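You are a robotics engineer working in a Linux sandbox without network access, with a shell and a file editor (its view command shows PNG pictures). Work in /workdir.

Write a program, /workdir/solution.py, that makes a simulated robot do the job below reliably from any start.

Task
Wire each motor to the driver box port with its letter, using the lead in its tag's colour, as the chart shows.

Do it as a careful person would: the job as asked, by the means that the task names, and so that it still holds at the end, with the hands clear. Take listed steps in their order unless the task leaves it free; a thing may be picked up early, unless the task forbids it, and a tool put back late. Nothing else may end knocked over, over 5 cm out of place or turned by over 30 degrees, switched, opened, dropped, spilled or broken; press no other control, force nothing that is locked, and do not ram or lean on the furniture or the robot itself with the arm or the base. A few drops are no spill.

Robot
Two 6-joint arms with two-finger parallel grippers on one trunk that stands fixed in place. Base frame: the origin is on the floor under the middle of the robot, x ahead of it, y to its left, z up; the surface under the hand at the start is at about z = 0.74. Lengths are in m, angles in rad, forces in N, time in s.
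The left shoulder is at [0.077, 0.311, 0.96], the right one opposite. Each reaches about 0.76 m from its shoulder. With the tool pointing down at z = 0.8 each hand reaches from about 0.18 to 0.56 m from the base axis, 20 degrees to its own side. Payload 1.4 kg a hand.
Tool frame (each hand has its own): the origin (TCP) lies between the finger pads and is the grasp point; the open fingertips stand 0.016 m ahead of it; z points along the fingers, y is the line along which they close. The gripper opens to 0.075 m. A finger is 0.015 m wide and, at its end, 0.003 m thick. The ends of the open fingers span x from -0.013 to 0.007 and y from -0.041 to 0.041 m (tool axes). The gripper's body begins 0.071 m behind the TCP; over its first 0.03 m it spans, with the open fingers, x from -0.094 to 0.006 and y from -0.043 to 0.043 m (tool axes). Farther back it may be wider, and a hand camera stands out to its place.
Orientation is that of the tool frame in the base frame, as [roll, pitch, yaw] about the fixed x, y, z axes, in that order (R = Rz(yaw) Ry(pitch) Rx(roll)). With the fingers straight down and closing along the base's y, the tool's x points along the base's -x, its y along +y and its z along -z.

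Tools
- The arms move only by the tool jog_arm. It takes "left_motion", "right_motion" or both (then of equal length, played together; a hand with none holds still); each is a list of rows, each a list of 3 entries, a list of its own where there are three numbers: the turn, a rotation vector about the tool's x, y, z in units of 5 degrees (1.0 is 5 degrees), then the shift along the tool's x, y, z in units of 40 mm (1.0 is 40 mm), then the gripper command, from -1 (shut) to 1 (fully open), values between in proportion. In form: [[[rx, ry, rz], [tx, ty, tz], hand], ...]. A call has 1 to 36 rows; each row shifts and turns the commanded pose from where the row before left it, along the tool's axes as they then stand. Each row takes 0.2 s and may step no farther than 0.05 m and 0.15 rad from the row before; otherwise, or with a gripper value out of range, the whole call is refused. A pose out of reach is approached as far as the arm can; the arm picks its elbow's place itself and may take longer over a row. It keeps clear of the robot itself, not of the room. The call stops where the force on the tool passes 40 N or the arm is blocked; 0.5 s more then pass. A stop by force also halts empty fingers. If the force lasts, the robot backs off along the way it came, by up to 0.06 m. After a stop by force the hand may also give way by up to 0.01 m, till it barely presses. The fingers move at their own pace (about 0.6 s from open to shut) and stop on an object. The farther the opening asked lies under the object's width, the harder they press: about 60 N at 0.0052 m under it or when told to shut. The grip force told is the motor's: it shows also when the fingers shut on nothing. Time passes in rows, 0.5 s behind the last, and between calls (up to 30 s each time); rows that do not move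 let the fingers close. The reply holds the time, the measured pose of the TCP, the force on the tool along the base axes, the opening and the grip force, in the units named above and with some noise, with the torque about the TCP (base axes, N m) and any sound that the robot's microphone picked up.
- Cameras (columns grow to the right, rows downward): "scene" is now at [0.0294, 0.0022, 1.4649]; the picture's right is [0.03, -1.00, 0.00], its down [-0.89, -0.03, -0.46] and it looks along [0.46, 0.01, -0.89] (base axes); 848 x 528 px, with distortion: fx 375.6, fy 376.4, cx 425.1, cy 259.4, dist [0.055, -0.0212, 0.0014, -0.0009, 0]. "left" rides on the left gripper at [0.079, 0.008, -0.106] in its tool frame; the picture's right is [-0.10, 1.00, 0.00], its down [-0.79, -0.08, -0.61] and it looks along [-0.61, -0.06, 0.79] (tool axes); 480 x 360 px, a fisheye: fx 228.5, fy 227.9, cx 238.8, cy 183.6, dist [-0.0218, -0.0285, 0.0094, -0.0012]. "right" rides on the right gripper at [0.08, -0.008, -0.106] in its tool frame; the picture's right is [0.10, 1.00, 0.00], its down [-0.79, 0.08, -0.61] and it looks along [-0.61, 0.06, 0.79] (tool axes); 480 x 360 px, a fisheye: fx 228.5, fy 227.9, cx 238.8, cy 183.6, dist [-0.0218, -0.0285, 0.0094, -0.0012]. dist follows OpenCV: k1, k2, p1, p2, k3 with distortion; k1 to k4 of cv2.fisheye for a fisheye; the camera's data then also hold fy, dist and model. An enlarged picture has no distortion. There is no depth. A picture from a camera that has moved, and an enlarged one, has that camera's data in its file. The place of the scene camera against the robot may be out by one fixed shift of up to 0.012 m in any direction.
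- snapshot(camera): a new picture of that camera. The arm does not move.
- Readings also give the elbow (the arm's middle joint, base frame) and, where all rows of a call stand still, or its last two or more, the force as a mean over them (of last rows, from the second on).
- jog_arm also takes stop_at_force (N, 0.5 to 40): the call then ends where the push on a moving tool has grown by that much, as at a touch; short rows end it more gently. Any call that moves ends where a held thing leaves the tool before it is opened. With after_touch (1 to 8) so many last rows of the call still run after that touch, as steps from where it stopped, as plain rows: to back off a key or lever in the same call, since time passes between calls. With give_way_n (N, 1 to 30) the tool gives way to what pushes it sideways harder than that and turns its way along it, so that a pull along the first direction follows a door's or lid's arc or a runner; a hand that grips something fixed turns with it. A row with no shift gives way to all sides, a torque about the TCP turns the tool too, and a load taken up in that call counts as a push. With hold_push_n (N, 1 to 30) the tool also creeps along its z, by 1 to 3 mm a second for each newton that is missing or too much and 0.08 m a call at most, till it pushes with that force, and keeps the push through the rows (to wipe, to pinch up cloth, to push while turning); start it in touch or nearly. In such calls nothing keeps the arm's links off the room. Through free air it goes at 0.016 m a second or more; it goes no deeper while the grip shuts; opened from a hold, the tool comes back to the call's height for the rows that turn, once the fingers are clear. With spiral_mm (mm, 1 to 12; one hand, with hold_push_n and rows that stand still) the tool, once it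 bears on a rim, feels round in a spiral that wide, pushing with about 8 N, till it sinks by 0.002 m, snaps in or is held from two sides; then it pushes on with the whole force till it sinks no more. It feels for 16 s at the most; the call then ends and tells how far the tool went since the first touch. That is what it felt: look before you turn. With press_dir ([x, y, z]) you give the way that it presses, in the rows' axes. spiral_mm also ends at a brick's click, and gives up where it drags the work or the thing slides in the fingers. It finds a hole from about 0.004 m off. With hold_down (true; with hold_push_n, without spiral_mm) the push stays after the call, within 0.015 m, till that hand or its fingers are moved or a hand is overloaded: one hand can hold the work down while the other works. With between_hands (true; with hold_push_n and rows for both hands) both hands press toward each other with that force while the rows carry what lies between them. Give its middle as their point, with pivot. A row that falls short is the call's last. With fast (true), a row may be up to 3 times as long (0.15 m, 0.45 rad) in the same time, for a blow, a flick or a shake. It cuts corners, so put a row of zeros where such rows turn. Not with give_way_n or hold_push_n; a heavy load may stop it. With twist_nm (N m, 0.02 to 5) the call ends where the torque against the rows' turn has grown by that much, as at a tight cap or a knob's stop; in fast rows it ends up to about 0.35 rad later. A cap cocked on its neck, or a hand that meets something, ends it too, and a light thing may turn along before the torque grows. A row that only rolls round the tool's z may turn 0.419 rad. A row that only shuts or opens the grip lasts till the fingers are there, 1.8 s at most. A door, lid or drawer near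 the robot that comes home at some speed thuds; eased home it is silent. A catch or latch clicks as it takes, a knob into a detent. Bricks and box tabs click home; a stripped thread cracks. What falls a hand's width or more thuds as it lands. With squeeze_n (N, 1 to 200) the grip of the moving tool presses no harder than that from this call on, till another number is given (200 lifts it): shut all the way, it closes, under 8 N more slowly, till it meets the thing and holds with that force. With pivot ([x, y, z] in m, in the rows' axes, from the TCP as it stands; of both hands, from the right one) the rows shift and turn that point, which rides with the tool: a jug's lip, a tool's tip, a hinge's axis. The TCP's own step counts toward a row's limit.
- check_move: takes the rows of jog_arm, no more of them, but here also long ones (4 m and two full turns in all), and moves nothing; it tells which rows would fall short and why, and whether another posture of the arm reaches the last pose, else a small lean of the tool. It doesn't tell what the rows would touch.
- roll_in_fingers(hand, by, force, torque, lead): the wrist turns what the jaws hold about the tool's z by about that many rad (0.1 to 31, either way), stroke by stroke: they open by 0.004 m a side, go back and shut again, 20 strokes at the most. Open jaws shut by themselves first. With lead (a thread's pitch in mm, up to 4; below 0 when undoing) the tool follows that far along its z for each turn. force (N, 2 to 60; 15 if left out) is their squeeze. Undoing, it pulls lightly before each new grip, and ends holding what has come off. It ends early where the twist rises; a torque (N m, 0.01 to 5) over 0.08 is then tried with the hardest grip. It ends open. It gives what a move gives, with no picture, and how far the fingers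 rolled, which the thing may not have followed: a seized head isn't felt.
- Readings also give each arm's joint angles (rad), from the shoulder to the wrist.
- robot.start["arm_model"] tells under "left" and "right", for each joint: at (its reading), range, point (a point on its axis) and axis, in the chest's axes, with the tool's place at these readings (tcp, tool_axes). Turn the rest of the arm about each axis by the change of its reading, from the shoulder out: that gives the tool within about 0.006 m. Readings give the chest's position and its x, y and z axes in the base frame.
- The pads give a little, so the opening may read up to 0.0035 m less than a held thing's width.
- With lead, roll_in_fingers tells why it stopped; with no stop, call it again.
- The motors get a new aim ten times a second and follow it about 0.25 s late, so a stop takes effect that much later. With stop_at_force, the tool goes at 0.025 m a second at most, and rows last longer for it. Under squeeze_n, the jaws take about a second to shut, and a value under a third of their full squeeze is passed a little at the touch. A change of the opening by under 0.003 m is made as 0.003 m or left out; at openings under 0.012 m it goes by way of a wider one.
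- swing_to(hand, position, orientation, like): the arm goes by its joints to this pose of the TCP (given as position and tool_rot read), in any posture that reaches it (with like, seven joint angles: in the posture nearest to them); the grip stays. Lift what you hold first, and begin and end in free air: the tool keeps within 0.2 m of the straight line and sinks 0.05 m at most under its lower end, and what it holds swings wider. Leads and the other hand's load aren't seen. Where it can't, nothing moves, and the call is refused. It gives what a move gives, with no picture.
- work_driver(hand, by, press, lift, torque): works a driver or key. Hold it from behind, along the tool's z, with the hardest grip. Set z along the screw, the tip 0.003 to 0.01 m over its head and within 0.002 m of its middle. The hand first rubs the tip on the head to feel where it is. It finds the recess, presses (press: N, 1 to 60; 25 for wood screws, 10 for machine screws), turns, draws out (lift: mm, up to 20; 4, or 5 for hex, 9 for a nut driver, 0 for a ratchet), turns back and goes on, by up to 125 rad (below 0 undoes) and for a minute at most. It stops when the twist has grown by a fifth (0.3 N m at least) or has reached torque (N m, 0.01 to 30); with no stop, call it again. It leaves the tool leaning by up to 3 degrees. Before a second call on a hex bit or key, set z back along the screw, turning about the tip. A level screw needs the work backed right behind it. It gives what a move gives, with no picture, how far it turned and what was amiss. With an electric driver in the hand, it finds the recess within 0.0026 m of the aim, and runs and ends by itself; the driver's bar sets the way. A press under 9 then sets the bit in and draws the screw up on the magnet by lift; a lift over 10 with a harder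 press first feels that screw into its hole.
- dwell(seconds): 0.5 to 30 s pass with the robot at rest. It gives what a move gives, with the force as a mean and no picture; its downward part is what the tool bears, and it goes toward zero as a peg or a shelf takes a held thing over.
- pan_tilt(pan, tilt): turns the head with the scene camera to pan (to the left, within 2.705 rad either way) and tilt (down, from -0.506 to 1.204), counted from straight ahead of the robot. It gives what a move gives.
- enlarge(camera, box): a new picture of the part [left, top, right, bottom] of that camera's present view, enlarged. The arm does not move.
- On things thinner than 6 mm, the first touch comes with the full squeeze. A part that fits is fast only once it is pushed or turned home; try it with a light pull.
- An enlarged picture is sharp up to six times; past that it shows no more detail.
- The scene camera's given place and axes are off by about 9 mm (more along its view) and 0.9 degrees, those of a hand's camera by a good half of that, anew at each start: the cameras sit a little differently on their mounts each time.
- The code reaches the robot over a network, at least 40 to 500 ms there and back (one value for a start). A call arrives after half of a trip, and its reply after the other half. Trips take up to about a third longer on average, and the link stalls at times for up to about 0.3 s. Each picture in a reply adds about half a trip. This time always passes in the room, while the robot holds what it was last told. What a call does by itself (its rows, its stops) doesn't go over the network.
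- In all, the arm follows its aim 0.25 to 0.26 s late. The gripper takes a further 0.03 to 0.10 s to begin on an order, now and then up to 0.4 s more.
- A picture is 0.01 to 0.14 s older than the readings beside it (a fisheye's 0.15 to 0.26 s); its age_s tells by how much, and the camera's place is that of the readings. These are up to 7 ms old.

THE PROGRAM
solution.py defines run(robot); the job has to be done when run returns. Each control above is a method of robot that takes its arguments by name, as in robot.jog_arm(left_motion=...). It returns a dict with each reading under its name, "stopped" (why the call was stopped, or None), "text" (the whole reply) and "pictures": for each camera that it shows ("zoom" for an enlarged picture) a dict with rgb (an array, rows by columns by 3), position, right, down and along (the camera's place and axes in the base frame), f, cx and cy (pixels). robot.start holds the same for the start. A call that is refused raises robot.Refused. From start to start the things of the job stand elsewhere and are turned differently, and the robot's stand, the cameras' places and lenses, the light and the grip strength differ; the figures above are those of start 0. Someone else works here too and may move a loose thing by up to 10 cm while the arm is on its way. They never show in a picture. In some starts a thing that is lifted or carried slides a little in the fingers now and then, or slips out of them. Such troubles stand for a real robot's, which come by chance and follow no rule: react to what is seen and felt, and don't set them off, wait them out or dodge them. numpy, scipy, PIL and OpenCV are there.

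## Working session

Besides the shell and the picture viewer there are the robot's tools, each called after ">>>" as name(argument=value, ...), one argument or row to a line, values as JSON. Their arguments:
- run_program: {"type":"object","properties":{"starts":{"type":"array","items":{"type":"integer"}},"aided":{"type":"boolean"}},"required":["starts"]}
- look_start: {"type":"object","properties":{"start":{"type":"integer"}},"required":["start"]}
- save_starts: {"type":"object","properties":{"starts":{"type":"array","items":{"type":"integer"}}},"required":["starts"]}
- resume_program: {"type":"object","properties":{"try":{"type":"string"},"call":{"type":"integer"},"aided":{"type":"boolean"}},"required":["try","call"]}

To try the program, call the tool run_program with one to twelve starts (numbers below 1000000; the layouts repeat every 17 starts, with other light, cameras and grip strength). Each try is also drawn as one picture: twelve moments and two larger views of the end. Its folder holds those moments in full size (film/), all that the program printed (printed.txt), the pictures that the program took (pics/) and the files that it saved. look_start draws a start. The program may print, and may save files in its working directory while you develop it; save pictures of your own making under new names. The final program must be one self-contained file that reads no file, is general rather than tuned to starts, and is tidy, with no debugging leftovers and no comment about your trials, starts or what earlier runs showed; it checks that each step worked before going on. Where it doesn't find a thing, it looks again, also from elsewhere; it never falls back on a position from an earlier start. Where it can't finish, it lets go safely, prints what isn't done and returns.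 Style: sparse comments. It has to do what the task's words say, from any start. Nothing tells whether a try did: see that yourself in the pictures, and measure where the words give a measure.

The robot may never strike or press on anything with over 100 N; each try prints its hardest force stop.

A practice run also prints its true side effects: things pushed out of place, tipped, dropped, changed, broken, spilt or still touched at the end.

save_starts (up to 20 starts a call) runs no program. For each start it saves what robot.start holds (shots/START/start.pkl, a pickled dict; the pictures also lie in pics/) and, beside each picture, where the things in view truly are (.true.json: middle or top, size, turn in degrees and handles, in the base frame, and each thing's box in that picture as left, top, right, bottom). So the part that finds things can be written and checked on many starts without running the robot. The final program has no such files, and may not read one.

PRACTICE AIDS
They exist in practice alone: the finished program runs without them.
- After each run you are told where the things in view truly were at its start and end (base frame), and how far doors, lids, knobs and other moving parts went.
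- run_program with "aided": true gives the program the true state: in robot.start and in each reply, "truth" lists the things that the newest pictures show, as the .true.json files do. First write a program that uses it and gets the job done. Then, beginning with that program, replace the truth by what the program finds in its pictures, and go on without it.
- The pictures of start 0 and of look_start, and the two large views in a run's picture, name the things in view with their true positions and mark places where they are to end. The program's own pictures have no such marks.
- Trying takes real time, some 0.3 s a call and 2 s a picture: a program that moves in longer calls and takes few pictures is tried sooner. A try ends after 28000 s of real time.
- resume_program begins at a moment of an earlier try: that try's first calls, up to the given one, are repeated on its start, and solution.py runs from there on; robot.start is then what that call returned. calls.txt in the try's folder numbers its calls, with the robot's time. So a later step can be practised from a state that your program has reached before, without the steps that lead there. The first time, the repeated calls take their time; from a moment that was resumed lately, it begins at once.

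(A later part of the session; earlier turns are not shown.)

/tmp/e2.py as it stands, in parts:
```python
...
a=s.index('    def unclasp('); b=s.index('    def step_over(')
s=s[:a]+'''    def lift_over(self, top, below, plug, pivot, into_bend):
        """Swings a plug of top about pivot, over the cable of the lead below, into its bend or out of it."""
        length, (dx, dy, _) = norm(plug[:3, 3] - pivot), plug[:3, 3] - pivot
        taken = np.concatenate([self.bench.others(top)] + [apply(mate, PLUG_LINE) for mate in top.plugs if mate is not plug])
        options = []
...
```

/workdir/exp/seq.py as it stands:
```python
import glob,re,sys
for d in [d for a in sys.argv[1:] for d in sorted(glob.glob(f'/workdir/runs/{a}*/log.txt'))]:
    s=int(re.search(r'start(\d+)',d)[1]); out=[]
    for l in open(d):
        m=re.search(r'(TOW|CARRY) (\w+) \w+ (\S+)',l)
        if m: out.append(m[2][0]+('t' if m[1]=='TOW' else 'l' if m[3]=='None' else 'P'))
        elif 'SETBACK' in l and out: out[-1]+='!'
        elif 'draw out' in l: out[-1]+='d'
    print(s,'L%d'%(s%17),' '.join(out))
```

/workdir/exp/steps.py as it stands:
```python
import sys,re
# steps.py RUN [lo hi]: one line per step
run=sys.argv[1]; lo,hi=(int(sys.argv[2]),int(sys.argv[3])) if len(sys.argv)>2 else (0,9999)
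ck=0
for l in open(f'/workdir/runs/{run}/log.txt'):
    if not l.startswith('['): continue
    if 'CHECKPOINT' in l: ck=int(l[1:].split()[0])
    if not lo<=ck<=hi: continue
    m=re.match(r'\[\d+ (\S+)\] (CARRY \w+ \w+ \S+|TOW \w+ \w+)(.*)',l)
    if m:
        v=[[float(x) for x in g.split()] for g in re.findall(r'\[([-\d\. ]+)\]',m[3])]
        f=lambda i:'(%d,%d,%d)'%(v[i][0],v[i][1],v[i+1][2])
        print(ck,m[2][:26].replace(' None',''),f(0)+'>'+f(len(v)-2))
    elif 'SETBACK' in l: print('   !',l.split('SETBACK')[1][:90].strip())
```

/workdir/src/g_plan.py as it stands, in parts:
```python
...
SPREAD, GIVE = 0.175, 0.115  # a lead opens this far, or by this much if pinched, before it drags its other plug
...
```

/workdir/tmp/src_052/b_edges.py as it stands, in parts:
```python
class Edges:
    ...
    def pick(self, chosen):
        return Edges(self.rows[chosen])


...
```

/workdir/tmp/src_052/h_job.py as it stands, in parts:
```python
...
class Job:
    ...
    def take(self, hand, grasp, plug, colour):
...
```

```bash
cd /workdir; python3 exp/seq.py 055 2>&1 | cut -c1-330 | tail -14; python3 exp/steps.py 055_start1060 2>&1 | cut -c1-200 | head -24
```

```text
1043 L6 gl gt rl rl rl rP bt bl bP bP rP yP yP gP gP
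1060 L6 gl gt rl rl rl rP bt bl bP bt bP bt bP rt rt rt rP! rP rt rt rt rt rt rt rt rt rt rP rt rt rt rt rt rt rt rt rt rt rP! rP rP! rP! rt rP! rP! rt rP! rP! rt! rP! rP! rt rP! rP! rt rP! rP! rt yP yP gP gP rP! rt rt rt rP rP! rt rPd!
1077 L6 gl gt rl rl rl rP bt bl bP bt bP rP yP yP gP gP
1081 L10 gt rt rt rt rl rt rP yt bt bt bt bt bl bl bP bP rP yP yP gP gP
1094 L6 gl gt rl rl rl rP bt bl bP bP rP yP yP gP gP
1098 L10 gt rt rt rl rt rP yt bt bt bl bt bP bP rP yP yP gP gP
1111 L6 gl gt rl rl rl rP bt bt bl bP bP rP yP yP gP gP
1115 L10 gt rt rt rl rt rP yt bt bt bt bt bl bt bP bP rP yP! yP yP gP gP
1128 L6 gl gt rl rl rl rP bt bl bP bP rP yP yP gP gP
1132 L10 gt rt rt rl rt rP yt bt bl bP bP rP yP yP gP gP
1149 L10 gt rt rt rt rl rP yt bt bl bP bP rP yP yP gP gP
1166 L10 gt rt rt rt rl rt rP yt bt bt bl bt bP bP rP yP yP gP gP
17 CARRY green right (76,-379,-29)>(53,-300,5)
34 TOW green right (-105,-357,105)>(-140,-563,161)
48 CARRY red right (30,-300,27)>(-80,-170,25)
65 CARRY red right (23,-352,-13)>(-80,-233,-25)
82 CARRY red right (-78,-168,-6)>(-80,66,45)
99 CARRY red right 0.019 (-78,-214,-54)>(-58,19,0)
136 TOW blue left (-19,299,-124)>(-189,299,-123)
150 CARRY blue left (0,286,17)>(-65,-26,0)
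167 CARRY blue left -0.019 (-89,82,30)>(-58,-19,0)
208 TOW blue left (-117,15,152)>(-140,143,121)
222 CARRY blue right -0.019 (-60,48,-29)>(-58,-19,0)
261 TOW blue left (-88,-44,156)>(-172,-74,174)
275 CARRY blue right -0.22 (-127,-121,-46)>(-58,-220,0)
311 TOW red left (-108,-4,-174)>(-146,26,158)
325 TOW red left (-113,11,166)>(-138,54,137)
339 TOW red left (-113,25,154)>(-139,67,129)
353 CARRY red left 0.22 (-63,16,35)>(-58,220,0)
   ! the red plug is no longer between the fingers
366 CARRY red left 0.019 (-17,19,0)>(-17,19,0)
385 TOW red left (-108,0,171)>(-146,32,147)
399 TOW red left (-103,10,161)>(-142,42,138)
413 TOW red left (-103,15,150)>(-142,47,128)
427 TOW red left (-104,20,142)>(-142,52,123)
441 TOW red left (-105,23,140)>(-144,54,123)
```

View /workdir/runs/055_start1060/film.png

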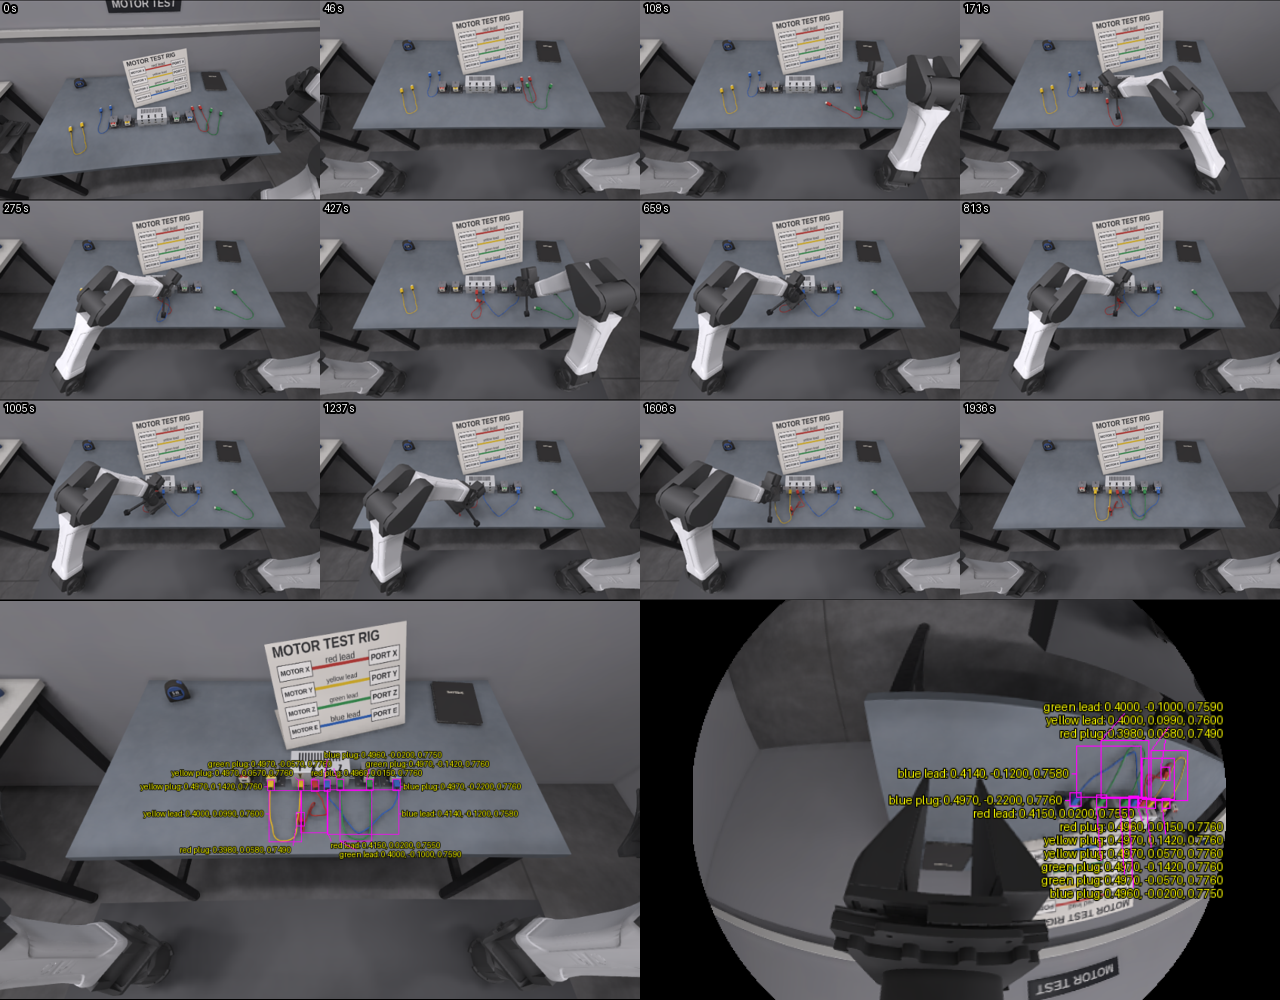

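```bash
cd /workdir && cat exp/t48.py | head -40; sed -n 1,30p exp/t53.py; grep -n "SETBACK\|pulled\|short blue\|short red" runs/055_start1060/printed.txt | head -30 | cut -c1-160; ls runs/055_start1060 | head -30
```

```text
# t48.py run:ck[:L|R] ... -> the survey pictures (one half) before those checkpoints
import sys,glob,subprocess
from PIL import Image,ImageDraw
ims=[]
for a in sys.argv[1:]:
    run,cks,half=a.split(':')
    for n in cks.split(','):
        f=f'/workdir/runs/{run}/p/{int(n)-(half=="L"):04d}_scene.jpg'; im=Image.open(f)
        im=im.crop((150,120,848,527) if half=='L' else (0,120,698,527)).resize((400,233)); ImageDraw.Draw(im).text((3,3),f'{run[9:]} {n}',fill='yellow'); ims.append(im)
W=Image.new('RGB',(1600,233*((len(ims)+3)//4)))
for k,i in enumerate(ims): W.paste(i,(k%4*400,k//4*233))
W.save('/workdir/tmp/a.png')
# t53.py runs... : survey picture (rig part) before the blue (or second) plug goes to its motor
import sys,glob,re
from PIL import Image,ImageDraw
ims=[]
for d in [d for a in sys.argv[2:] for d in sorted(glob.glob(f'/workdir/runs/{a}*'))]:
    ck=None; hit=None
    for l in open(d+'/log.txt'):
        if 'CHECKPOINT' in l: ck=int(l[1:].split()[0])
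        if re.search(sys.argv[1],l): hit=ck; break
    if hit is None: continue
    a=Image.open(f'{d}/p/{hit-1:04d}_scene.jpg').crop((480,150,848,430)); b=Image.open(f'{d}/p/{hit:04d}_scene.jpg').crop((0,150,368,430))
    im=Image.new('RGB',(660,280)); im.paste(a,(0,0)); im.paste(b.crop((75,0,368,280)),(368,0)); im=im.resize((400,170))
    s=int(d.split('start')[1]); ImageDraw.Draw(im).text((3,3),f'{s} L{s%17} {hit}',fill='yellow'); ims.append(im)
W=Image.new('RGB',(1600,170*((len(ims)+3)//4)))
for k,i in enumerate(ims): W.paste(i,(k%4*400,k//4*170))
W.save('/workdir/tmp/a.png')
calls.txt
ck
film
film.png
log.txt
p
pics
printed.txt
replies.pkl
solution.py
```

```bash
cd /workdir && cat > exp/t68.py <<'E'
# t68.py run ck,ck,.. -> lane part of the survey before those checkpoints (left half picture)
import sys
from PIL import Image,ImageDraw
run=sys.argv[1]; ims=[]
for n in sys.argv[2].split(','):
    im=Image.open(f'/workdir/runs/{run}/p/{int(n)-1:04d}_scene.jpg').crop((548,170,848,440)).resize((400,360),Image.LANCZOS)
    ImageDraw.Draw(im).text((3,3),n,fill='yellow'); ims.append(im)
W=Image.new('RGB',(1600,360*((len(ims)+3)//4)))
for k,i in enumerate(ims): W.paste(i,(k%4*400,k//4*360))
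W.save('/workdir/tmp/a.png')
E
python3 exp/t68.py 055_start1060 150,167,208,222,261,275,311,325,353,366,385,441; awk '/CHECKPOINT/{c++} c>=9 && c<=13' runs/055_start1060/log.txt | cut -c1-170 | grep -v "offset\|near\| rig " | head -70
```

```text
[167 246s] CHECKPOINT 167 
[167 246s] plug blue [-89.8  82.3   6.4] [-1.9  0.2 30.8] 0.94 0.96
[167 246s] plug blue [-57.6 -23.7   6.3] [-0.3  2.8 -2.3] 0.96 0.94
[168 246s] CARRY blue left -0.019 [-89.8  82.3   6.5] [ 0.   0.  30.8] [-89.8  82.3  55. ] [ 0.   0.  30.8] [-80.   1.  55.] [0. 0. 0.] [-58. -19.  36.] [0. 0. 0.]
[170 254s]  seen [-4.  -2.4  1.5] [-2.2  1.8  0.7] 1.00 0.91
[172 256s]  plug 1.00 0.93 [-2.   1.8 31.9] miss [-2.9 -3.2 17.5]
[174 258s]  plug 0.94 0.79 [-1.2  1.8 33. ] miss [ 0.4 -1.2  0.8]
[177 261s]   held [-2.9 -0.2  0.2] [-1.3  0.5  0. ] 0.93 28 0.0149
[180 264s]   held [-2.9 -0.2  0.1] [0.7 1.  0. ] 1.00 35 0.0149
[180 264s]   place [-42.9  13.3  -7.1] [ 4.9  2.1 -0.9] TRUE [456.  -6. 767.] -89.0 89
[183 267s]   held [-2.6 -0.2  0.1] [ 1.2  0.8 -0. ] 0.95 35 0.0149
[183 267s]   place [-21.4  -2.9  -1.4] [ 1.4 -0.5  0.2] TRUE [478. -22. 774.] -88.0 91
[199 280s]   touched [-8.8 -0.2 -0.9] TRUE [489. -21. 776.] -89.0 90
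[200 284s]    SAYS ['heard: snap']
[200 284s]   pushed [-1.4 -0.3 -0.8] 11 None TRUE [497. -20. 776.] -88.0 91 True
[201 285s]   pulled [-4.  -3.3 -0.6]
[208 295s] short red 0.019 [-1.9  1.  -0. ] [ 0.9 -3.1 -2. ] 0.7884615384615384
[208 295s] short blue -0.019 [ 0.3  0.1 -0.1] [-0.6  1.2 -0.6] 0.8666666666666667
[208 295s] CHECKPOINT 208 
[208 295s] plug blue [-21.1 -39.7   6.5] [-0.2 -0.2 20.4] 0.90 0.97
[210 295s] TOW blue left [-117.3   15.9   16. ] [180.   15.  152.6] [-117.5   37.6   48.2] [179.4   0.7 143.8] [-132.8  112.7   48.2] [179.4   0.7 125.1] [-140.6  143.2  
[212 303s]  cable [-0.6 -2.   2. ]
[216 311s]  gripped 0.003 [0.2 1.2 4.3] [-0.3 -0.3 -0. ] 21.1
[217 314s]    SAYS ['heard: pop']
[222 321s] short red 0.019 [-1.8  1.  -0. ] [ 1.  -3.2 -1.8] 0.7980769230769231
[222 321s] CHECKPOINT 222 
[222 321s] plug blue [-60.4  48.3   6.3] [  1.4   0.1 -29.5] 0.92 0.94
[222 321s] plug blue [-87.5 -15.4   6.4] [ -0.6   0.9 -52. ] 0.94 0.96
[223 321s] CARRY blue right -0.019 [-60.4  48.3   6.5] [  0.    0.  -29.5] [-60.4  48.3  55. ] [  0.    0.  -29.5] [-80.   1.  55.] [0. 0. 0.] [-58. -19.  36.] [0. 0. 0.]
[225 329s]  seen [-4.3  0.1 -5.5] [-0.4  2.5 -1.7] 1.00 0.94
[227 331s]  plug 1.00 0.93 [ -0.7   2.4 -30.7] miss [-4.  -0.5 17.8]
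[229 333s]  plug 1.00 0.92 [ -0.8   2.2 -31. ] miss [-2.8  0.6  0.2]
[231 334s]  plug 0.99 0.88 [ -1.1   2.2 -31.4] miss [-0.4  0.8 -0.4]
[234 337s]   held [-0.4  0.1 -0.3] [0.4 0.2 0. ] 1.00 39 0.0149
[237 340s]   held [-0.3  0.1 -0.3] [-0.5 -0.2  0. ] 0.97 38 0.0149
[237 340s]   place [-43.5   1.4   3.1] [-1.  -0.5 -0.5] TRUE [453. -18. 779.] -90.0 90
[240 343s]   held [ 0.2  0.2 -0.4] [-0.4 -0.4  0. ] 0.97 38 0.0149
[240 343s]   place [-19.2   1.9   0.4] [ 0.2 -0.1 -0.4] TRUE [476. -18. 777.] -90.0 89
[252 353s]   touched [-5.7  0.3  0.3] TRUE [489. -19. 776.] -90.0 89
[253 357s]    SAYS ['heard: snap']
[253 357s]   pushed [1.8 0.5 1. ] 11 None TRUE [497. -19. 776.] -90.0 90 True
[254 358s]   pulled [-0.9  3.6 -0.2]
[261 368s] short red 0.019 [-1.8  0.9 -0. ] [ 1.2 -2.8 -1.9] 0.8
[261 368s] short blue -0.019 [ 0.2  0.1 -0. ] [-0.5  0.4 -0.8] 0.8666666666666667
[261 368s] CHECKPOINT 261 
[261 368s] plug blue [-20.8 -52.2   6.4] [-2.2 -1.1  2.6] 0.93 0.97
[263 368s] TOW blue left [-88.5 -44.5  16. ] [180.   15.  156.6] [-112.1  -54.5   37.5] [-176.     1.3  165.1] [-172.9  -74.8   19. ] [180.   15.  174.2] [-172.9  -74.8  
[265 376s]  cable [0.8 0.1 2. ]
[269 385s]  gripped 0.0033 [-0.4 -0.5  3.4] [ 0.2 -0.3  0. ] 20.8
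[275 394s] short red 0.019 [-1.8  0.9 -0. ] [ 1.2 -2.8 -1.9] 0.8095238095238095
[275 394s] short blue -0.019 [ 0.1  0.  -0. ] [-0.5  0.2 -0.7] 0.8761904761904762
[275 394s] CHECKPOINT 275 
[275 394s] plug blue [-127.  -121.3    6.3] [  3.2  -0.2 -46.9] 0.85 0.95
[276 394s] CARRY blue right -0.22 [-127.  -121.3    6.5] [  0.    0.  -46.9] [-127.  -121.3   55. ] [  0.    0.  -46.9] [ -80. -200.   55.] [0. 0. 0.] [ -58. -220.   36.]
[278 400s]  seen [-5.8 -2.  -8.2] [-1.5  2.7 -2.9] 1.00 0.95
[280 402s]  plug 1.00 0.94 [ -1.4   2.9 -49.3] miss [-2.8 -0.1 16.2]
[283 405s]  plug 0.98 0.90 [ -1.7   2.8 -50.6] miss [-1.8  0.8  0.2]
[286 408s]   held [1.3 0.1 0.4] [ 0.4  0.4 -0. ] 1.00 39 0.0149
[289 411s]   held [1.7 0.1 0.1] [0.3 0.4 0. ] 1.00 39 0.0149
[289 411s]   place [-46.5   4.1  -1.7] [ 0.6  2.3 -0.3] TRUE [ 450. -216.  774.] -90.0 88
[292 415s]   held [0.4 0.1 0.6] [-0.4 -0.1  0. ] 0.90 35 0.0149
[292 415s]   place [-19.7   1.4   0.6] [-0.4 -0.6 -0.2] TRUE [ 478. -219.  776.] -90.0 90
[302 423s]   touched [-7.1 -0.6 -0. ] TRUE [ 490. -220.  776.] -90.0 89
[303 427s]    SAYS ['heard: snap']
[303 427s]   pushed [ 0.1 -0.3  0.9] 11 None TRUE [ 497. -220.  776.] -90.0 90 True
[304 428s]   pulled [-1.   0.8 -0.2]
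[311 437s] short red 0.019 [-1.8  0.9 -0. ] [ 1.  -3.  -1.8] 0.780952380952381
[311 437s] short blue -0.22 [ 0.1 -0.2 -0. ] [-0.6 -0.6 -1.3] 0.8349514563106796
[311 437s] short blue -0.019 [ 0.1 -0.1 -0. ] [-0.7  0.2 -0.3] 0.8761904761904762
```

View /workdir/tmp/a.png

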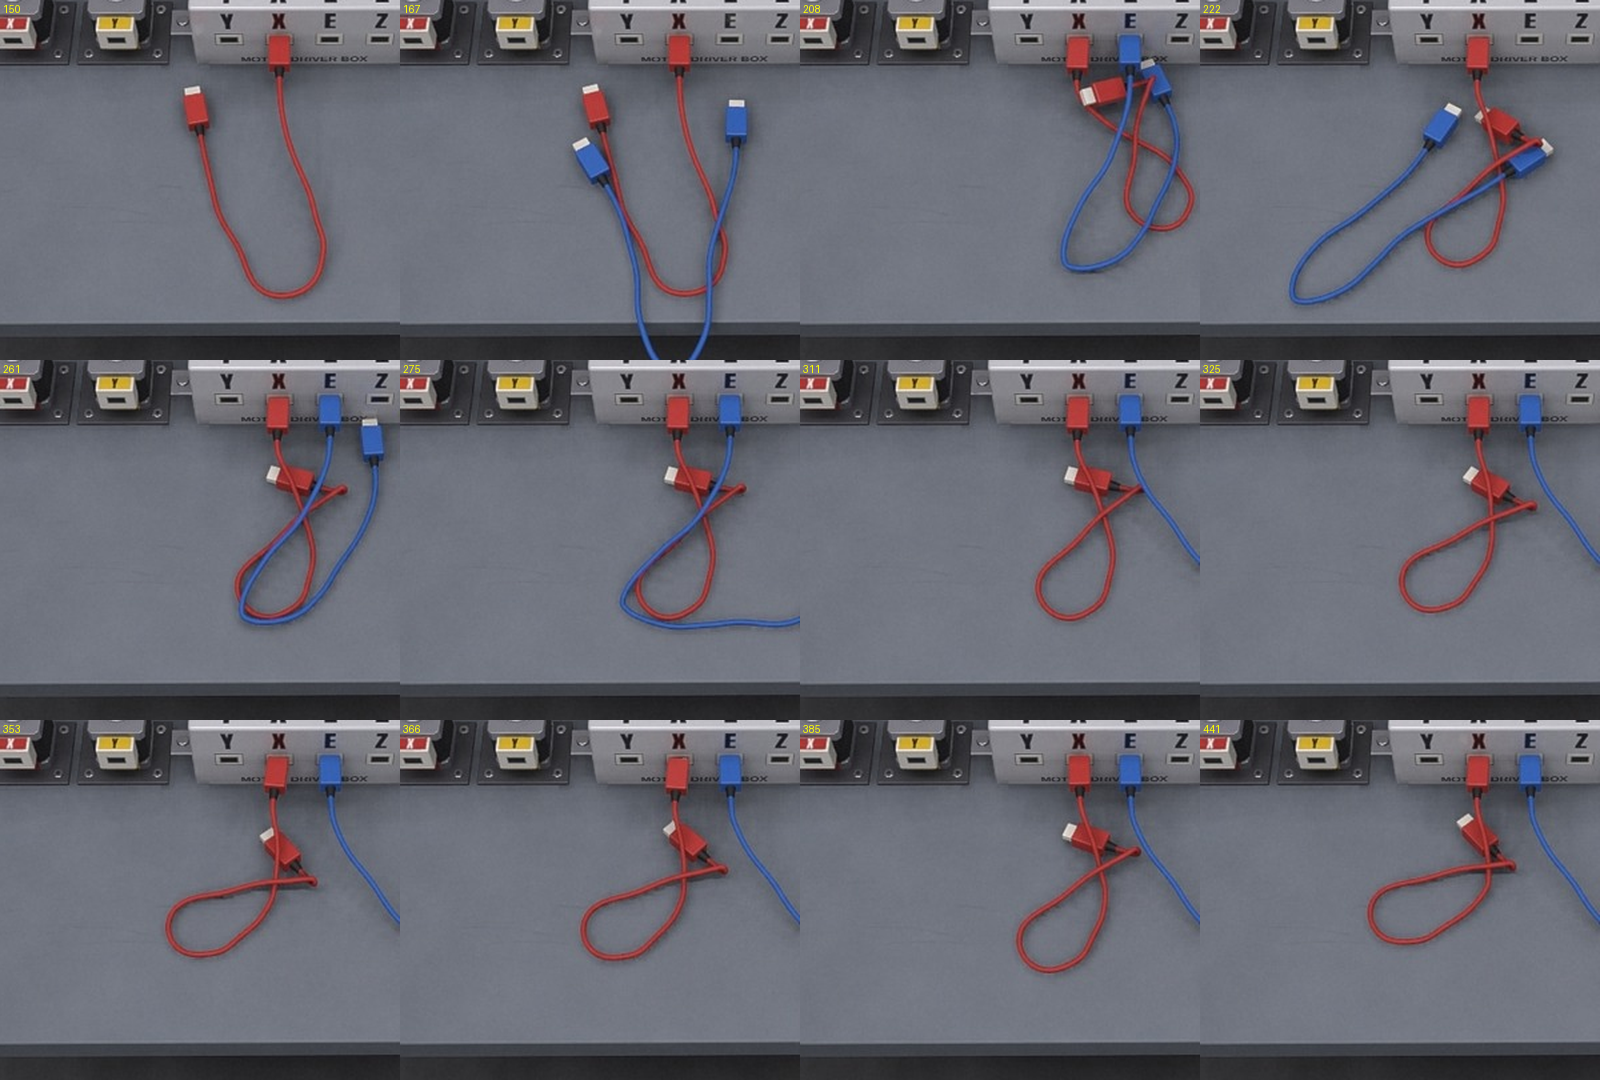

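```bash
cd /workdir && ls runs/055_start1060/p | awk -F_ '$1>=168 && $1<=186' | tr '\n' ' '; python3 - <<'E'
from PIL import Image,ImageDraw
import glob
fs=[f for f in sorted(glob.glob('/workdir/runs/055_start1060/p/*')) if 168<=int(f.split('/')[-1][:4])<=186][:9]
W=Image.new('RGB',(1500,1125))
for k,f in enumerate(fs):
    im=Image.open(f); im.thumbnail((500,375)); ImageDraw.Draw(im).text((3,3),f.split('/')[-1],fill='yellow'); W.paste(im,(k%3*500,k//3*375))
W.save('/workdir/tmp/a.png')
E
```

```text
0170_left.jpg 0172_left.jpg 0174_left.jpg 0177_left.jpg 0179_left.jpg 0180_left.jpg 0183_left.jpg 0186_left.jpg 
```

View /workdir/tmp/a.png

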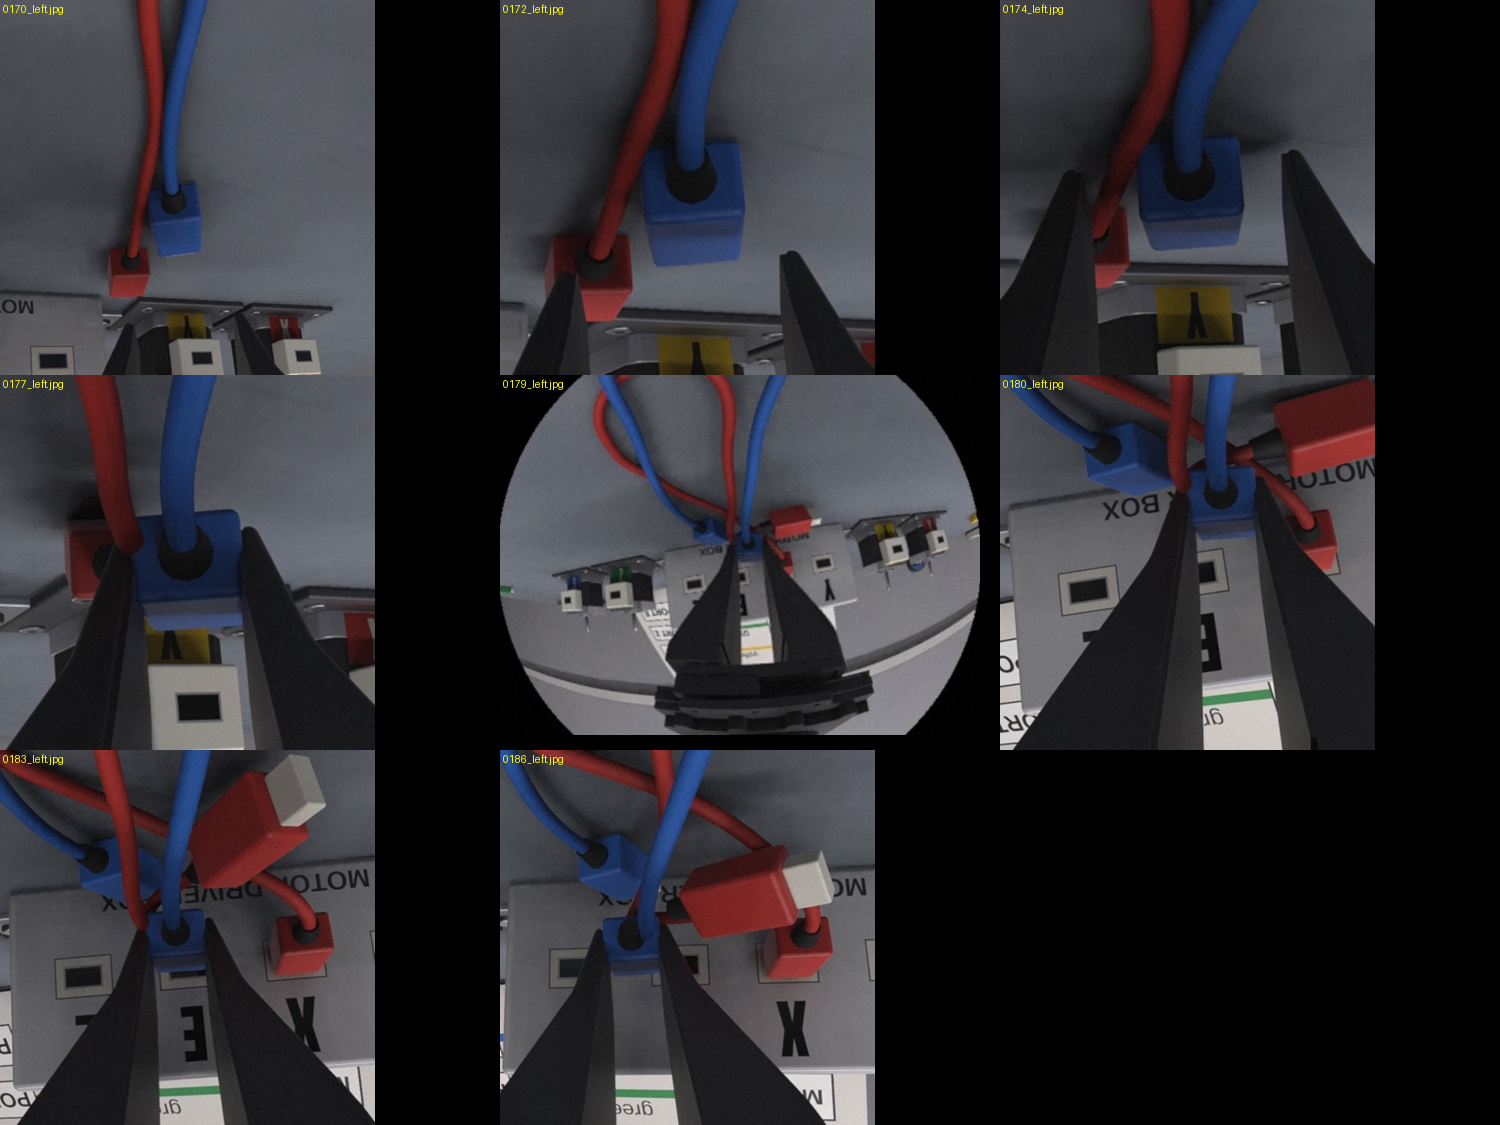

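```bash
cd /workdir
cp -r src tmp/src_055; cat src/e_hand.py | sed -n 1,230p; sed -n 1,30p src/c_models.py; cat exp/t64.py exp/t66.py
```

```text
JOINTS = [0, 1, 3, 4, 5, 6]
STIFFNESS = np.array([80.0, 80.0, 80.0, 10.0, 10.0, 10.0])  # N m per rad
DOWNWARD = np.diag([-1.0, 1.0, -1.0])


class Setback(Exception):
    """A step did not go as planned, so the scene has to be looked at anew."""


def leaning(yaw, lean):
    """The tool pointing down and forward by lean, with its camera behind it."""
    return turn([0, 0, yaw]) @ turn([0, -lean, 0]) @ DOWNWARD


def lifted(frame, height):
    return pose(at=(0, 0, height)) @ frame


def between(start, end, share):
    rot = start[:3, :3] @ turn(share * turn_of(start[:3, :3].T @ end[:3, :3]))
    return pose(rot, start[:3, 3] + share * (end[:3, 3] - start[:3, 3]))


def gap(start, end):
    return norm(end[:3, 3] - start[:3, 3]), norm(turn_of(start[:3, :3].T @ end[:3, :3]))


class Arm:
    def __init__(self, start, side):
        model = start["arm_model"][side]
        chest = pose(np.array(start["chest axes"]).T, start["chest position"])
        self.home = np.array(model["at"])[JOINTS]
        self.limits = np.array(model["range"])[JOINTS]
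        self.points = apply(chest, np.array(model["point"])[JOINTS])
        self.axes = unit(np.array(model["axis"])[JOINTS] @ chest[:3, :3].T)
        self.tool = chest @ pose(turn(turn_of(np.array(model["tool_axes"]).T)), model["tcp"])

    def forward(self, angles):
        frame, points, axes = np.eye(4), [], []
        for point, axis, rot in zip(self.points, self.axes, turn(self.axes * (angles - self.home)[:, None])):
            points.append(apply(frame, point))
            axes.append(frame[:3, :3] @ axis)
            frame = frame @ pose(rot, point - rot @ point)
        return frame @ self.tool, np.array(points), np.array(axes)

    def solve(self, target, angles=None):
        """Joint angles for a tool pose, or None where it is out of reach."""
        if angles is None:
            toward = target[:2, 3] - self.points[0, :2]
            swing = np.arctan2(toward[1], toward[0]) * self.axes[0, 2]
            angles = np.array([swing, 0.6, 1.8, 0.4, 1.57, 0.0])
        for _ in range(25):
            frame, points, axes = self.forward(angles)
            miss = np.r_[target[:3, 3] - frame[:3, 3], 0.3 * turn_of(target[:3, :3] @ frame[:3, :3].T)]
            if norm(miss) < 2e-5:
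                return angles
            jacobian = np.r_[np.cross(axes, frame[:3, 3] - points).T, 0.3 * axes.T]
            change = jacobian.T @ np.linalg.solve(jacobian @ jacobian.T + 1e-5 * np.eye(6), miss)
            angles = np.clip(angles + change * min(1.0, 0.6 / np.abs(change).max()), *self.limits.T)
        return None

    def ease(self, target):
        """How far (rad) the pose keeps from the joints' ends and a stretched elbow; below 0 out of reach."""
        angles = self.solve(target)
        if angles is None:
            return -1.0
        room = np.minimum(angles - self.limits[:, 0], self.limits[:, 1] - angles)
        return float(min(3 * room.min(), angles[2] - 0.35))


class Hand:
    """One arm. Poses given to it are true ones; its readings are off by offset and skew."""

    def __init__(self, robot, side):
        self.robot, self.side = robot, side
        self.sign = 1 if side == "left" else -1
        self.arm = Arm(robot.start, side)
        self.read(robot.start)
        self.aim = self.sensed.copy()
        self.order = min(self.opening, FULL_OPENING)
        self.camera = inverse(self.sensed) @ camera_pose(robot.start["pictures"][side])
        self.offset, self.skew, self.lag = np.zeros(3), np.eye(3), np.zeros(3)
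        self.held, self.strayed = None, False
        self.rest = pose(leaning(0, 0.3), (0.2, self.sign * 0.53, 1.0))
        self.gate = pose(leaning(0, 0.2), (0.37, self.sign * 0.33, 0.94))
        self.lens = View(robot.start["pictures"][side])

    def read(self, reply):
        self.reply = reply
        rot = Rotation.from_euler("xyz", reply[self.side + "_tool_rot"]).as_matrix()
        self.sensed = pose(rot, reply[self.side + "_position"])
        self.opening = reply[self.side + "_gripper_width"]

    @property
    def tool(self):
        return pose(self.sensed[:3, :3] @ self.skew, self.sensed[:3, 3] + self.offset)

    def as_read(self, tool):
        return pose(tool[:3, :3] @ self.skew.T, tool[:3, 3] - self.offset)

    def learn(self, tool):
        """Takes in the tool's true pose as a picture showed it."""
        self.skew = self.sensed[:3, :3].T @ tool[:3, :3]
        self.offset = tool[:3, 3] - self.sensed[:3, 3]

    def rows(self, aims):
        grip = float(np.clip(2 * self.order / FULL_OPENING - 1, -1, 1))
        steps = [inverse(start) @ end for start, end in zip([self.aim] + aims, aims)]
        rows = [[(turn_of(step[:3, :3]) / np.radians(5)).tolist(), (step[:3, 3] / 0.04).tolist(), grip]
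                for step in steps]
        return {self.side + "_motion": rows}

    def jog(self, aims, may_stop=False, **options):
        """Plays a row for each aim, or several where one would be too long; returns what was heard."""
        steps, heard = [], ""
        for start, aim in zip([self.aim] + aims, aims):
            count = max(1, int(np.ceil(np.max(np.divide(gap(start, aim), (0.049, 0.145))))))
            steps += [between(start, aim, (i + 1) / count) for i in range(count)]
        for first in range(0, len(steps), 36):
            batch = steps[first:first + 36]
            reply = self.robot.jog_arm(**self.rows(batch), **options)
            self.read(reply)
            self.aim, heard = batch[-1], heard + str(reply.get("heard", ""))
            if reply["stopped"] or "out of reach" in reply["text"]:
                self.read(self.robot.dwell(seconds=0.6))
                self.aim, self.lag, self.strayed = self.sensed, np.zeros(3), True
                if may_stop:
                    break
                raise Setback(f"the {self.side} arm did not get there: {reply['stopped'] or 'out of reach'}")
        return heard

    def round_body(self, tool):
        """The stops between the hand's rest and a pose that keep the arm off the trunk."""
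        return [self.gate] if self.sign * tool[1, 3] < 0.3 else []

    def could_go(self, *tools):
        """Asks the robot whether the hand can go from rest through these poses and back."""
        stops = (*self.round_body(tools[0]), *tools, *self.round_body(tools[-1]), self.rest)
        aims = [self.as_read(tool) for tool in stops]
        try:
            return "fall short" not in self.robot.check_move(**self.rows(aims))["text"]
        except self.robot.Refused:
            return False

    def park(self):
        if gap(self.sensed, self.rest)[0] > 0.05:
            with suppress(Setback):
                raised = lifted(self.tool, max(0.0, TABLE_Z + 0.1 - self.tool[2, 3]))
                self.move(raised, *self.round_body(self.tool), self.rest)
        shift, angle = gap(self.sensed, self.aim)
        if self.strayed or shift > 0.01 or angle > 0.035:  # near the trunk, rows can fall short untold
            self.read(self.robot.swing_to(hand=self.side, position=self.rest[:3, 3].tolist(),
                                          orientation=Rotation.from_matrix(self.rest[:3, :3]).as_euler("xyz").tolist(),
                                          like=np.insert(self.arm.solve(self.rest), 2, 0).tolist()))
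            self.strayed = bool(self.reply["stopped"])
            self.aim = self.sensed if self.strayed else self.rest

    def move(self, *tools, speed=0.24, may_stop=False):
        """Goes through true tool poses on straight lines, starting and ending gently."""
        stops = [self.aim] + [self.as_read(tool) for tool in tools]
        lengths = [max(shift / (0.2 * speed), angle / min(0.14, 0.8 * speed), 1e-6)
                   for shift, angle in itertools.starmap(gap, zip(stops, stops[1:]))]
        marks = np.r_[0, np.cumsum(lengths)]
        count = int(np.ceil(marks[-1] + (1.5 if marks[-1] > 1 else 0)))
        pace = np.minimum(np.minimum(np.arange(count), np.arange(count)[::-1]) * 0.4 + 0.45, 1)
        aims = []
        for mark in np.cumsum(pace) / pace.sum() * marks[-1]:
            leg = min(np.searchsorted(marks, mark), len(lengths)) - 1
            aims.append(between(stops[leg], stops[leg + 1], (mark - marks[leg]) / lengths[leg]))
        self.lag = np.zeros(3)
        self.jog(aims, may_stop)
        if self.strayed:  # after a stop, only a rest in free air tells where the command lies
            self.aim = self.sensed

    def creep(self, tool, tolerance=np.inf):
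        """A short step, with the command led by as much as the soft joints have stayed behind."""
        for _ in range(4):
            goal = pose(at=self.lag) @ self.as_read(tool)
            count = int(gap(self.aim, goal)[0] / 0.008) + 1
            self.jog([between(self.aim, goal, (i + 1) / count) for i in range(count)])
            miss = tool[:3, 3] - self.tool[:3, 3]
            self.lag = np.clip(self.lag + 0.75 * miss, -0.012, 0.012)
            if norm(miss) < tolerance:
                break

    def pressing(self, tool, force, point):
        """The aim at which the joints, bent by a force at point, leave the tool in its pose."""
        angles = self.arm.solve(self.as_read(tool))
        if angles is None:
            raise Setback("the socket is out of reach")
        _, points, axes = self.arm.forward(angles)
        torques = np.cross(axes, point - self.offset - points) @ force
        return pose(at=self.lag) @ self.arm.forward(angles + torques / STIFFNESS)[0]

    def set_opening(self, opening, force=200):
        self.order = opening
        self.jog([self.aim], may_stop=True, squeeze_n=force)

    def can_reach(self, *tools):
        return all(self.arm.ease(self.as_read(tool)) > 0.12 for tool in tools)

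    def view(self, picture):
        view = View(picture, self.tool @ self.camera, shade=min(70, 0.72 * self.lens.brightness))
        for hull in hand_hulls(self.opening):
            block(view, apply(self.tool, hull), 0.8 * MM)
        return view

    def look(self):
        return self.view(self.robot.snapshot(camera=self.side)["pictures"][self.side])

    def look_closely(self, point, half_width):
        self.lens.camera = self.tool @ self.camera
        middle = np.clip(self.lens.project(point), 60, self.lens.size - 60)
        half = np.clip(half_width * self.lens.focal[0] / norm(point - self.lens.eye), 30, 120)
        box = np.r_[np.maximum(middle - half, 0), np.minimum(middle + half, self.lens.size)]
        return self.view(self.robot.enlarge(camera=self.side, box=[int(v) for v in box])["pictures"]["zoom"])

    def find_fingers(self):
        """Corrects the camera's place on the tool from where it sees the fingertips."""
        view = self.look_closely(apply(self.tool, APEX), self.opening / 2 + 0.025)
        view.camera, view.blocked = self.camera, 0 * view.blocked
        parts = [(finger_edges(self.opening), "grey")]
        toward = unit(APEX - view.eye)
        across = unit(np.cross(toward, FRONT))
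        shifts = grid(np.arange(-20, 21, 2), np.arange(-13, 14), np.arange(-13, 14)) * MM
        frame = best_shift(view, parts, np.eye(4), shifts @ [toward, across, np.cross(toward, across)], 0.7 * MM)
        fit = fit_model(view, lambda eye: parts, frame, [0.01] * 3 + [0.004] * 3, stages=(2, 1.4, 1, 1))
        if fit.share > 0.7:
            self.camera = inverse(fit.frame) @ self.camera
        return fit.share > 0.7
# Rig frame: the origin is on the table under the middle of the row of ports, x points into the box.
PORT_Y = np.array([57, 19, -19, -57]) * MM
MOTOR_Y = np.array([220, 142, -142, -220]) * MM
SOCKET_Z = 36 * MM
BOX = np.array([(1.2, -85.3, 1.5), (79.5, 85.3, 75.2)]) * MM
SOCKET_BLOCK = np.array([(0, -14.1, 24.2), (13.1, 14.1, 47.9)]) * MM
MOTOR_BODY = np.array([(12.6, -21, 0), (54, 21, 57)]) * MM
MOTOR_PLATE = np.array([(0.3, -36, 0), (60.4, 36, 3.25)]) * MM
MOTOR_SHAFT = np.array([(30, -3, 57), (36, 3, 81)]) * MM
TAG_Z = 49 * MM
LABEL_STROKES = np.array([48.4, 31.1, 19.4, 9.8, 2.7, -4.45, -13.35, -19.85, -29.55]) * MM
FRONT = np.array([-1.0, 0.0, 0.0])

# Outlines of the letters, in hundredths of their height.
GLYPHS = {
    "X": [(-25, 100), (-6, 100), (-1, 65), (4, 100), (24, 100), (15, 53), (26, 0), (6, 0), (-1, 38), (-8, 0),
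          (-27, 0), (-17, 53)],
    "Y": [(-26, 100), (-7, 100), (-1, 65), (5, 100), (25, 100), (8, 32), (8, 0), (-10, 0), (-10, 32)],
    "Z": [(-21, 100), (21, 100), (21, 84), (-3, 18), (20, 18), (20, 0), (-23, 0), (-23, 18), (-1, 82), (-21, 82)],
    "E": [(-21, 100), (20, 100), (20, 82), (-1, 82), (-1, 61), (19, 61), (19, 42), (-1, 42), (-1, 19), (21, 19),
          (21, 0), (-21, 0)],
}

# Plug frame: the origin is the middle of the body, x points along the nose.
PLUG_BODY = np.array([(-13, -8, -6.5), (13, 8, 6.5)]) * MM
PLUG_NOSE = np.array([(13, -5.8, -2.65), (21, 5.8, 2.65)]) * MM
PLUG_CONE = np.array([(-21, -2.8, -2.8), (-13, 2.8, 2.8)]) * MM
PLUG_TAIL = np.array([(-30, -1.6, -1.6), (-21, 1.6, 1.6)]) * MM
CABLE_RADIUS = 2 * MM

# collects the hand views of every pick in debug runs: first close look and the last one before closing
exec(open('/workdir/exp/offline.py').read())
import sys,os,re
from multiprocessing import Pool
note=lambda *a:None
def one(run):
    out=[]; R=replies(run); byn={x[0]:x for x in R}; ck=None; cur=None; picks=[]
    for line in open(f'/workdir/runs/{run}/log.txt'):
        m=re.match(r'\[(\d+) \d+s\] (.*)',line)
        if not m: continue
        n,t=int(m[1]),m[2]
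        if t.startswith('CHECKPOINT'): ck=n; cur=None
        elif t.startswith('CARRY'):
            w=t.split(); v=[float(x) for x in re.findall(r'-?\d+\.\d*',' '.join(w[4:]))[:6]]
            cur=dict(run=run,ck=ck,colour=w[1],side=w[2],v=v,looks=[],fail=''); picks.append(cur)
        elif cur is not None and (t.startswith(' seen') or t.startswith(' plug ')): cur['looks'].append(n)
        elif cur is not None and t.startswith('SETBACK'): cur['fail']=t[8:70]
    for p in picks:
        if len(p['looks'])<2: continue
        try:
            J=job_at(run,p['ck']); h=[h for h in J.hands if h.side==p['side']][0]; b=J.bench
            plug=b.rig@flat(*np.array(p['v'][:3])*MM,np.radians(p['v'][5]))
            if p['v'][2]>20: continue
            views=[]
            for n in (p['looks'][0],p['looks'][1],p['looks'][-1]):
                x=byn[n]; tool=x[4][p['side']][1]; pic=picture(run,n,R); v=View(pic,tool@h.camera,shade=min(70,0.72*getattr(h.lens,'brightness',100)) if '051' not in run else 35)
                op=0.032
                for hull in hand_hulls(op): block(v,apply(tool,hull),0.8*MM)
                views.append((n,v,tool,op))
            others=[c for c in COLOURS if c!=p['colour']]
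            near=min(distances(plug[:3,3],without_specks(coloured_points(views[0][1],c,plug[2,3]))) for c in others)
            if near>0.045: out.append(dict(p,near=near)); continue
            f0=plug_near(views[0][1].only(p['colour']),p['colour'],plug).frame
            f1=fit_plug(views[1][1].only(p['colour']),p['colour'],[f0],[0.005]*3+[0.08,0.08,0.1]).frame
            f2=fit_plug(views[2][1].only(p['colour']),p['colour'],[f1],[0.005]*3+[0.08,0.08,0.1]).frame
            out.append(dict(p,near=near,frames=[f0,f1,f2],tools=[v[2] for v in views],ns=[v[0] for v in views],ops=[v[3] for v in views],camera=h.camera,rig=b.rig,solids=b.solids()))
        except Exception as e: print(run,p['ck'],repr(e)[:100])
    return out
runs=[os.path.basename(d) for a in sys.argv[1:] for d in sorted(glob.glob(f'/workdir/runs/{a}*')) if os.path.exists(d+'/ck')]
cv2.setNumThreads(1)
with Pool(2) as p: res=[x for o in p.map(one,runs,1) for x in o]
pickle.dump(res,open('/workdir/tmp/picks.pkl','wb')); print(len(res),sum('frames' in r for r in res))
exec(open('/workdir/exp/offline.py').read())
from multiprocessing import Pool
note=lambda *a:None
P=[p for p in pickle.load(open('/workdir/tmp/picks.pkl','rb')) if 'frames' in p and not p['run'].startswith('040_start694')]
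def one(p):
    J=job_at(p['run'],p['ck']); b=J.bench; b.survey(); lead=[l for l in b.leads if l.colour==p['colour']][0]
    plug=b.rig@flat(*np.array(p['v'][:3])*MM,np.radians(p['v'][5]))
    x,y,_=apply(inverse(plug),b.others(lead)).T
    c=[int(np.sum((np.abs(x+0.008)<0.01)&(np.abs(s*y-0.015)<0.006))) for s in (1,-1)]
    return c,p['run'][:3],p['run'][9:],p['ck'],p['colour'],len(p['looks']),p['fail'][:36]
cv2.setNumThreads(1)
with Pool(2) as pool: res=pool.map(one,P)
res.sort(key=lambda r:-max(r[0]))
for r in res[:26]: print(*r)
print('failed, low count:',[(max(r[0]),r[2],r[3]) for r in res[26:] if r[-1]])
```

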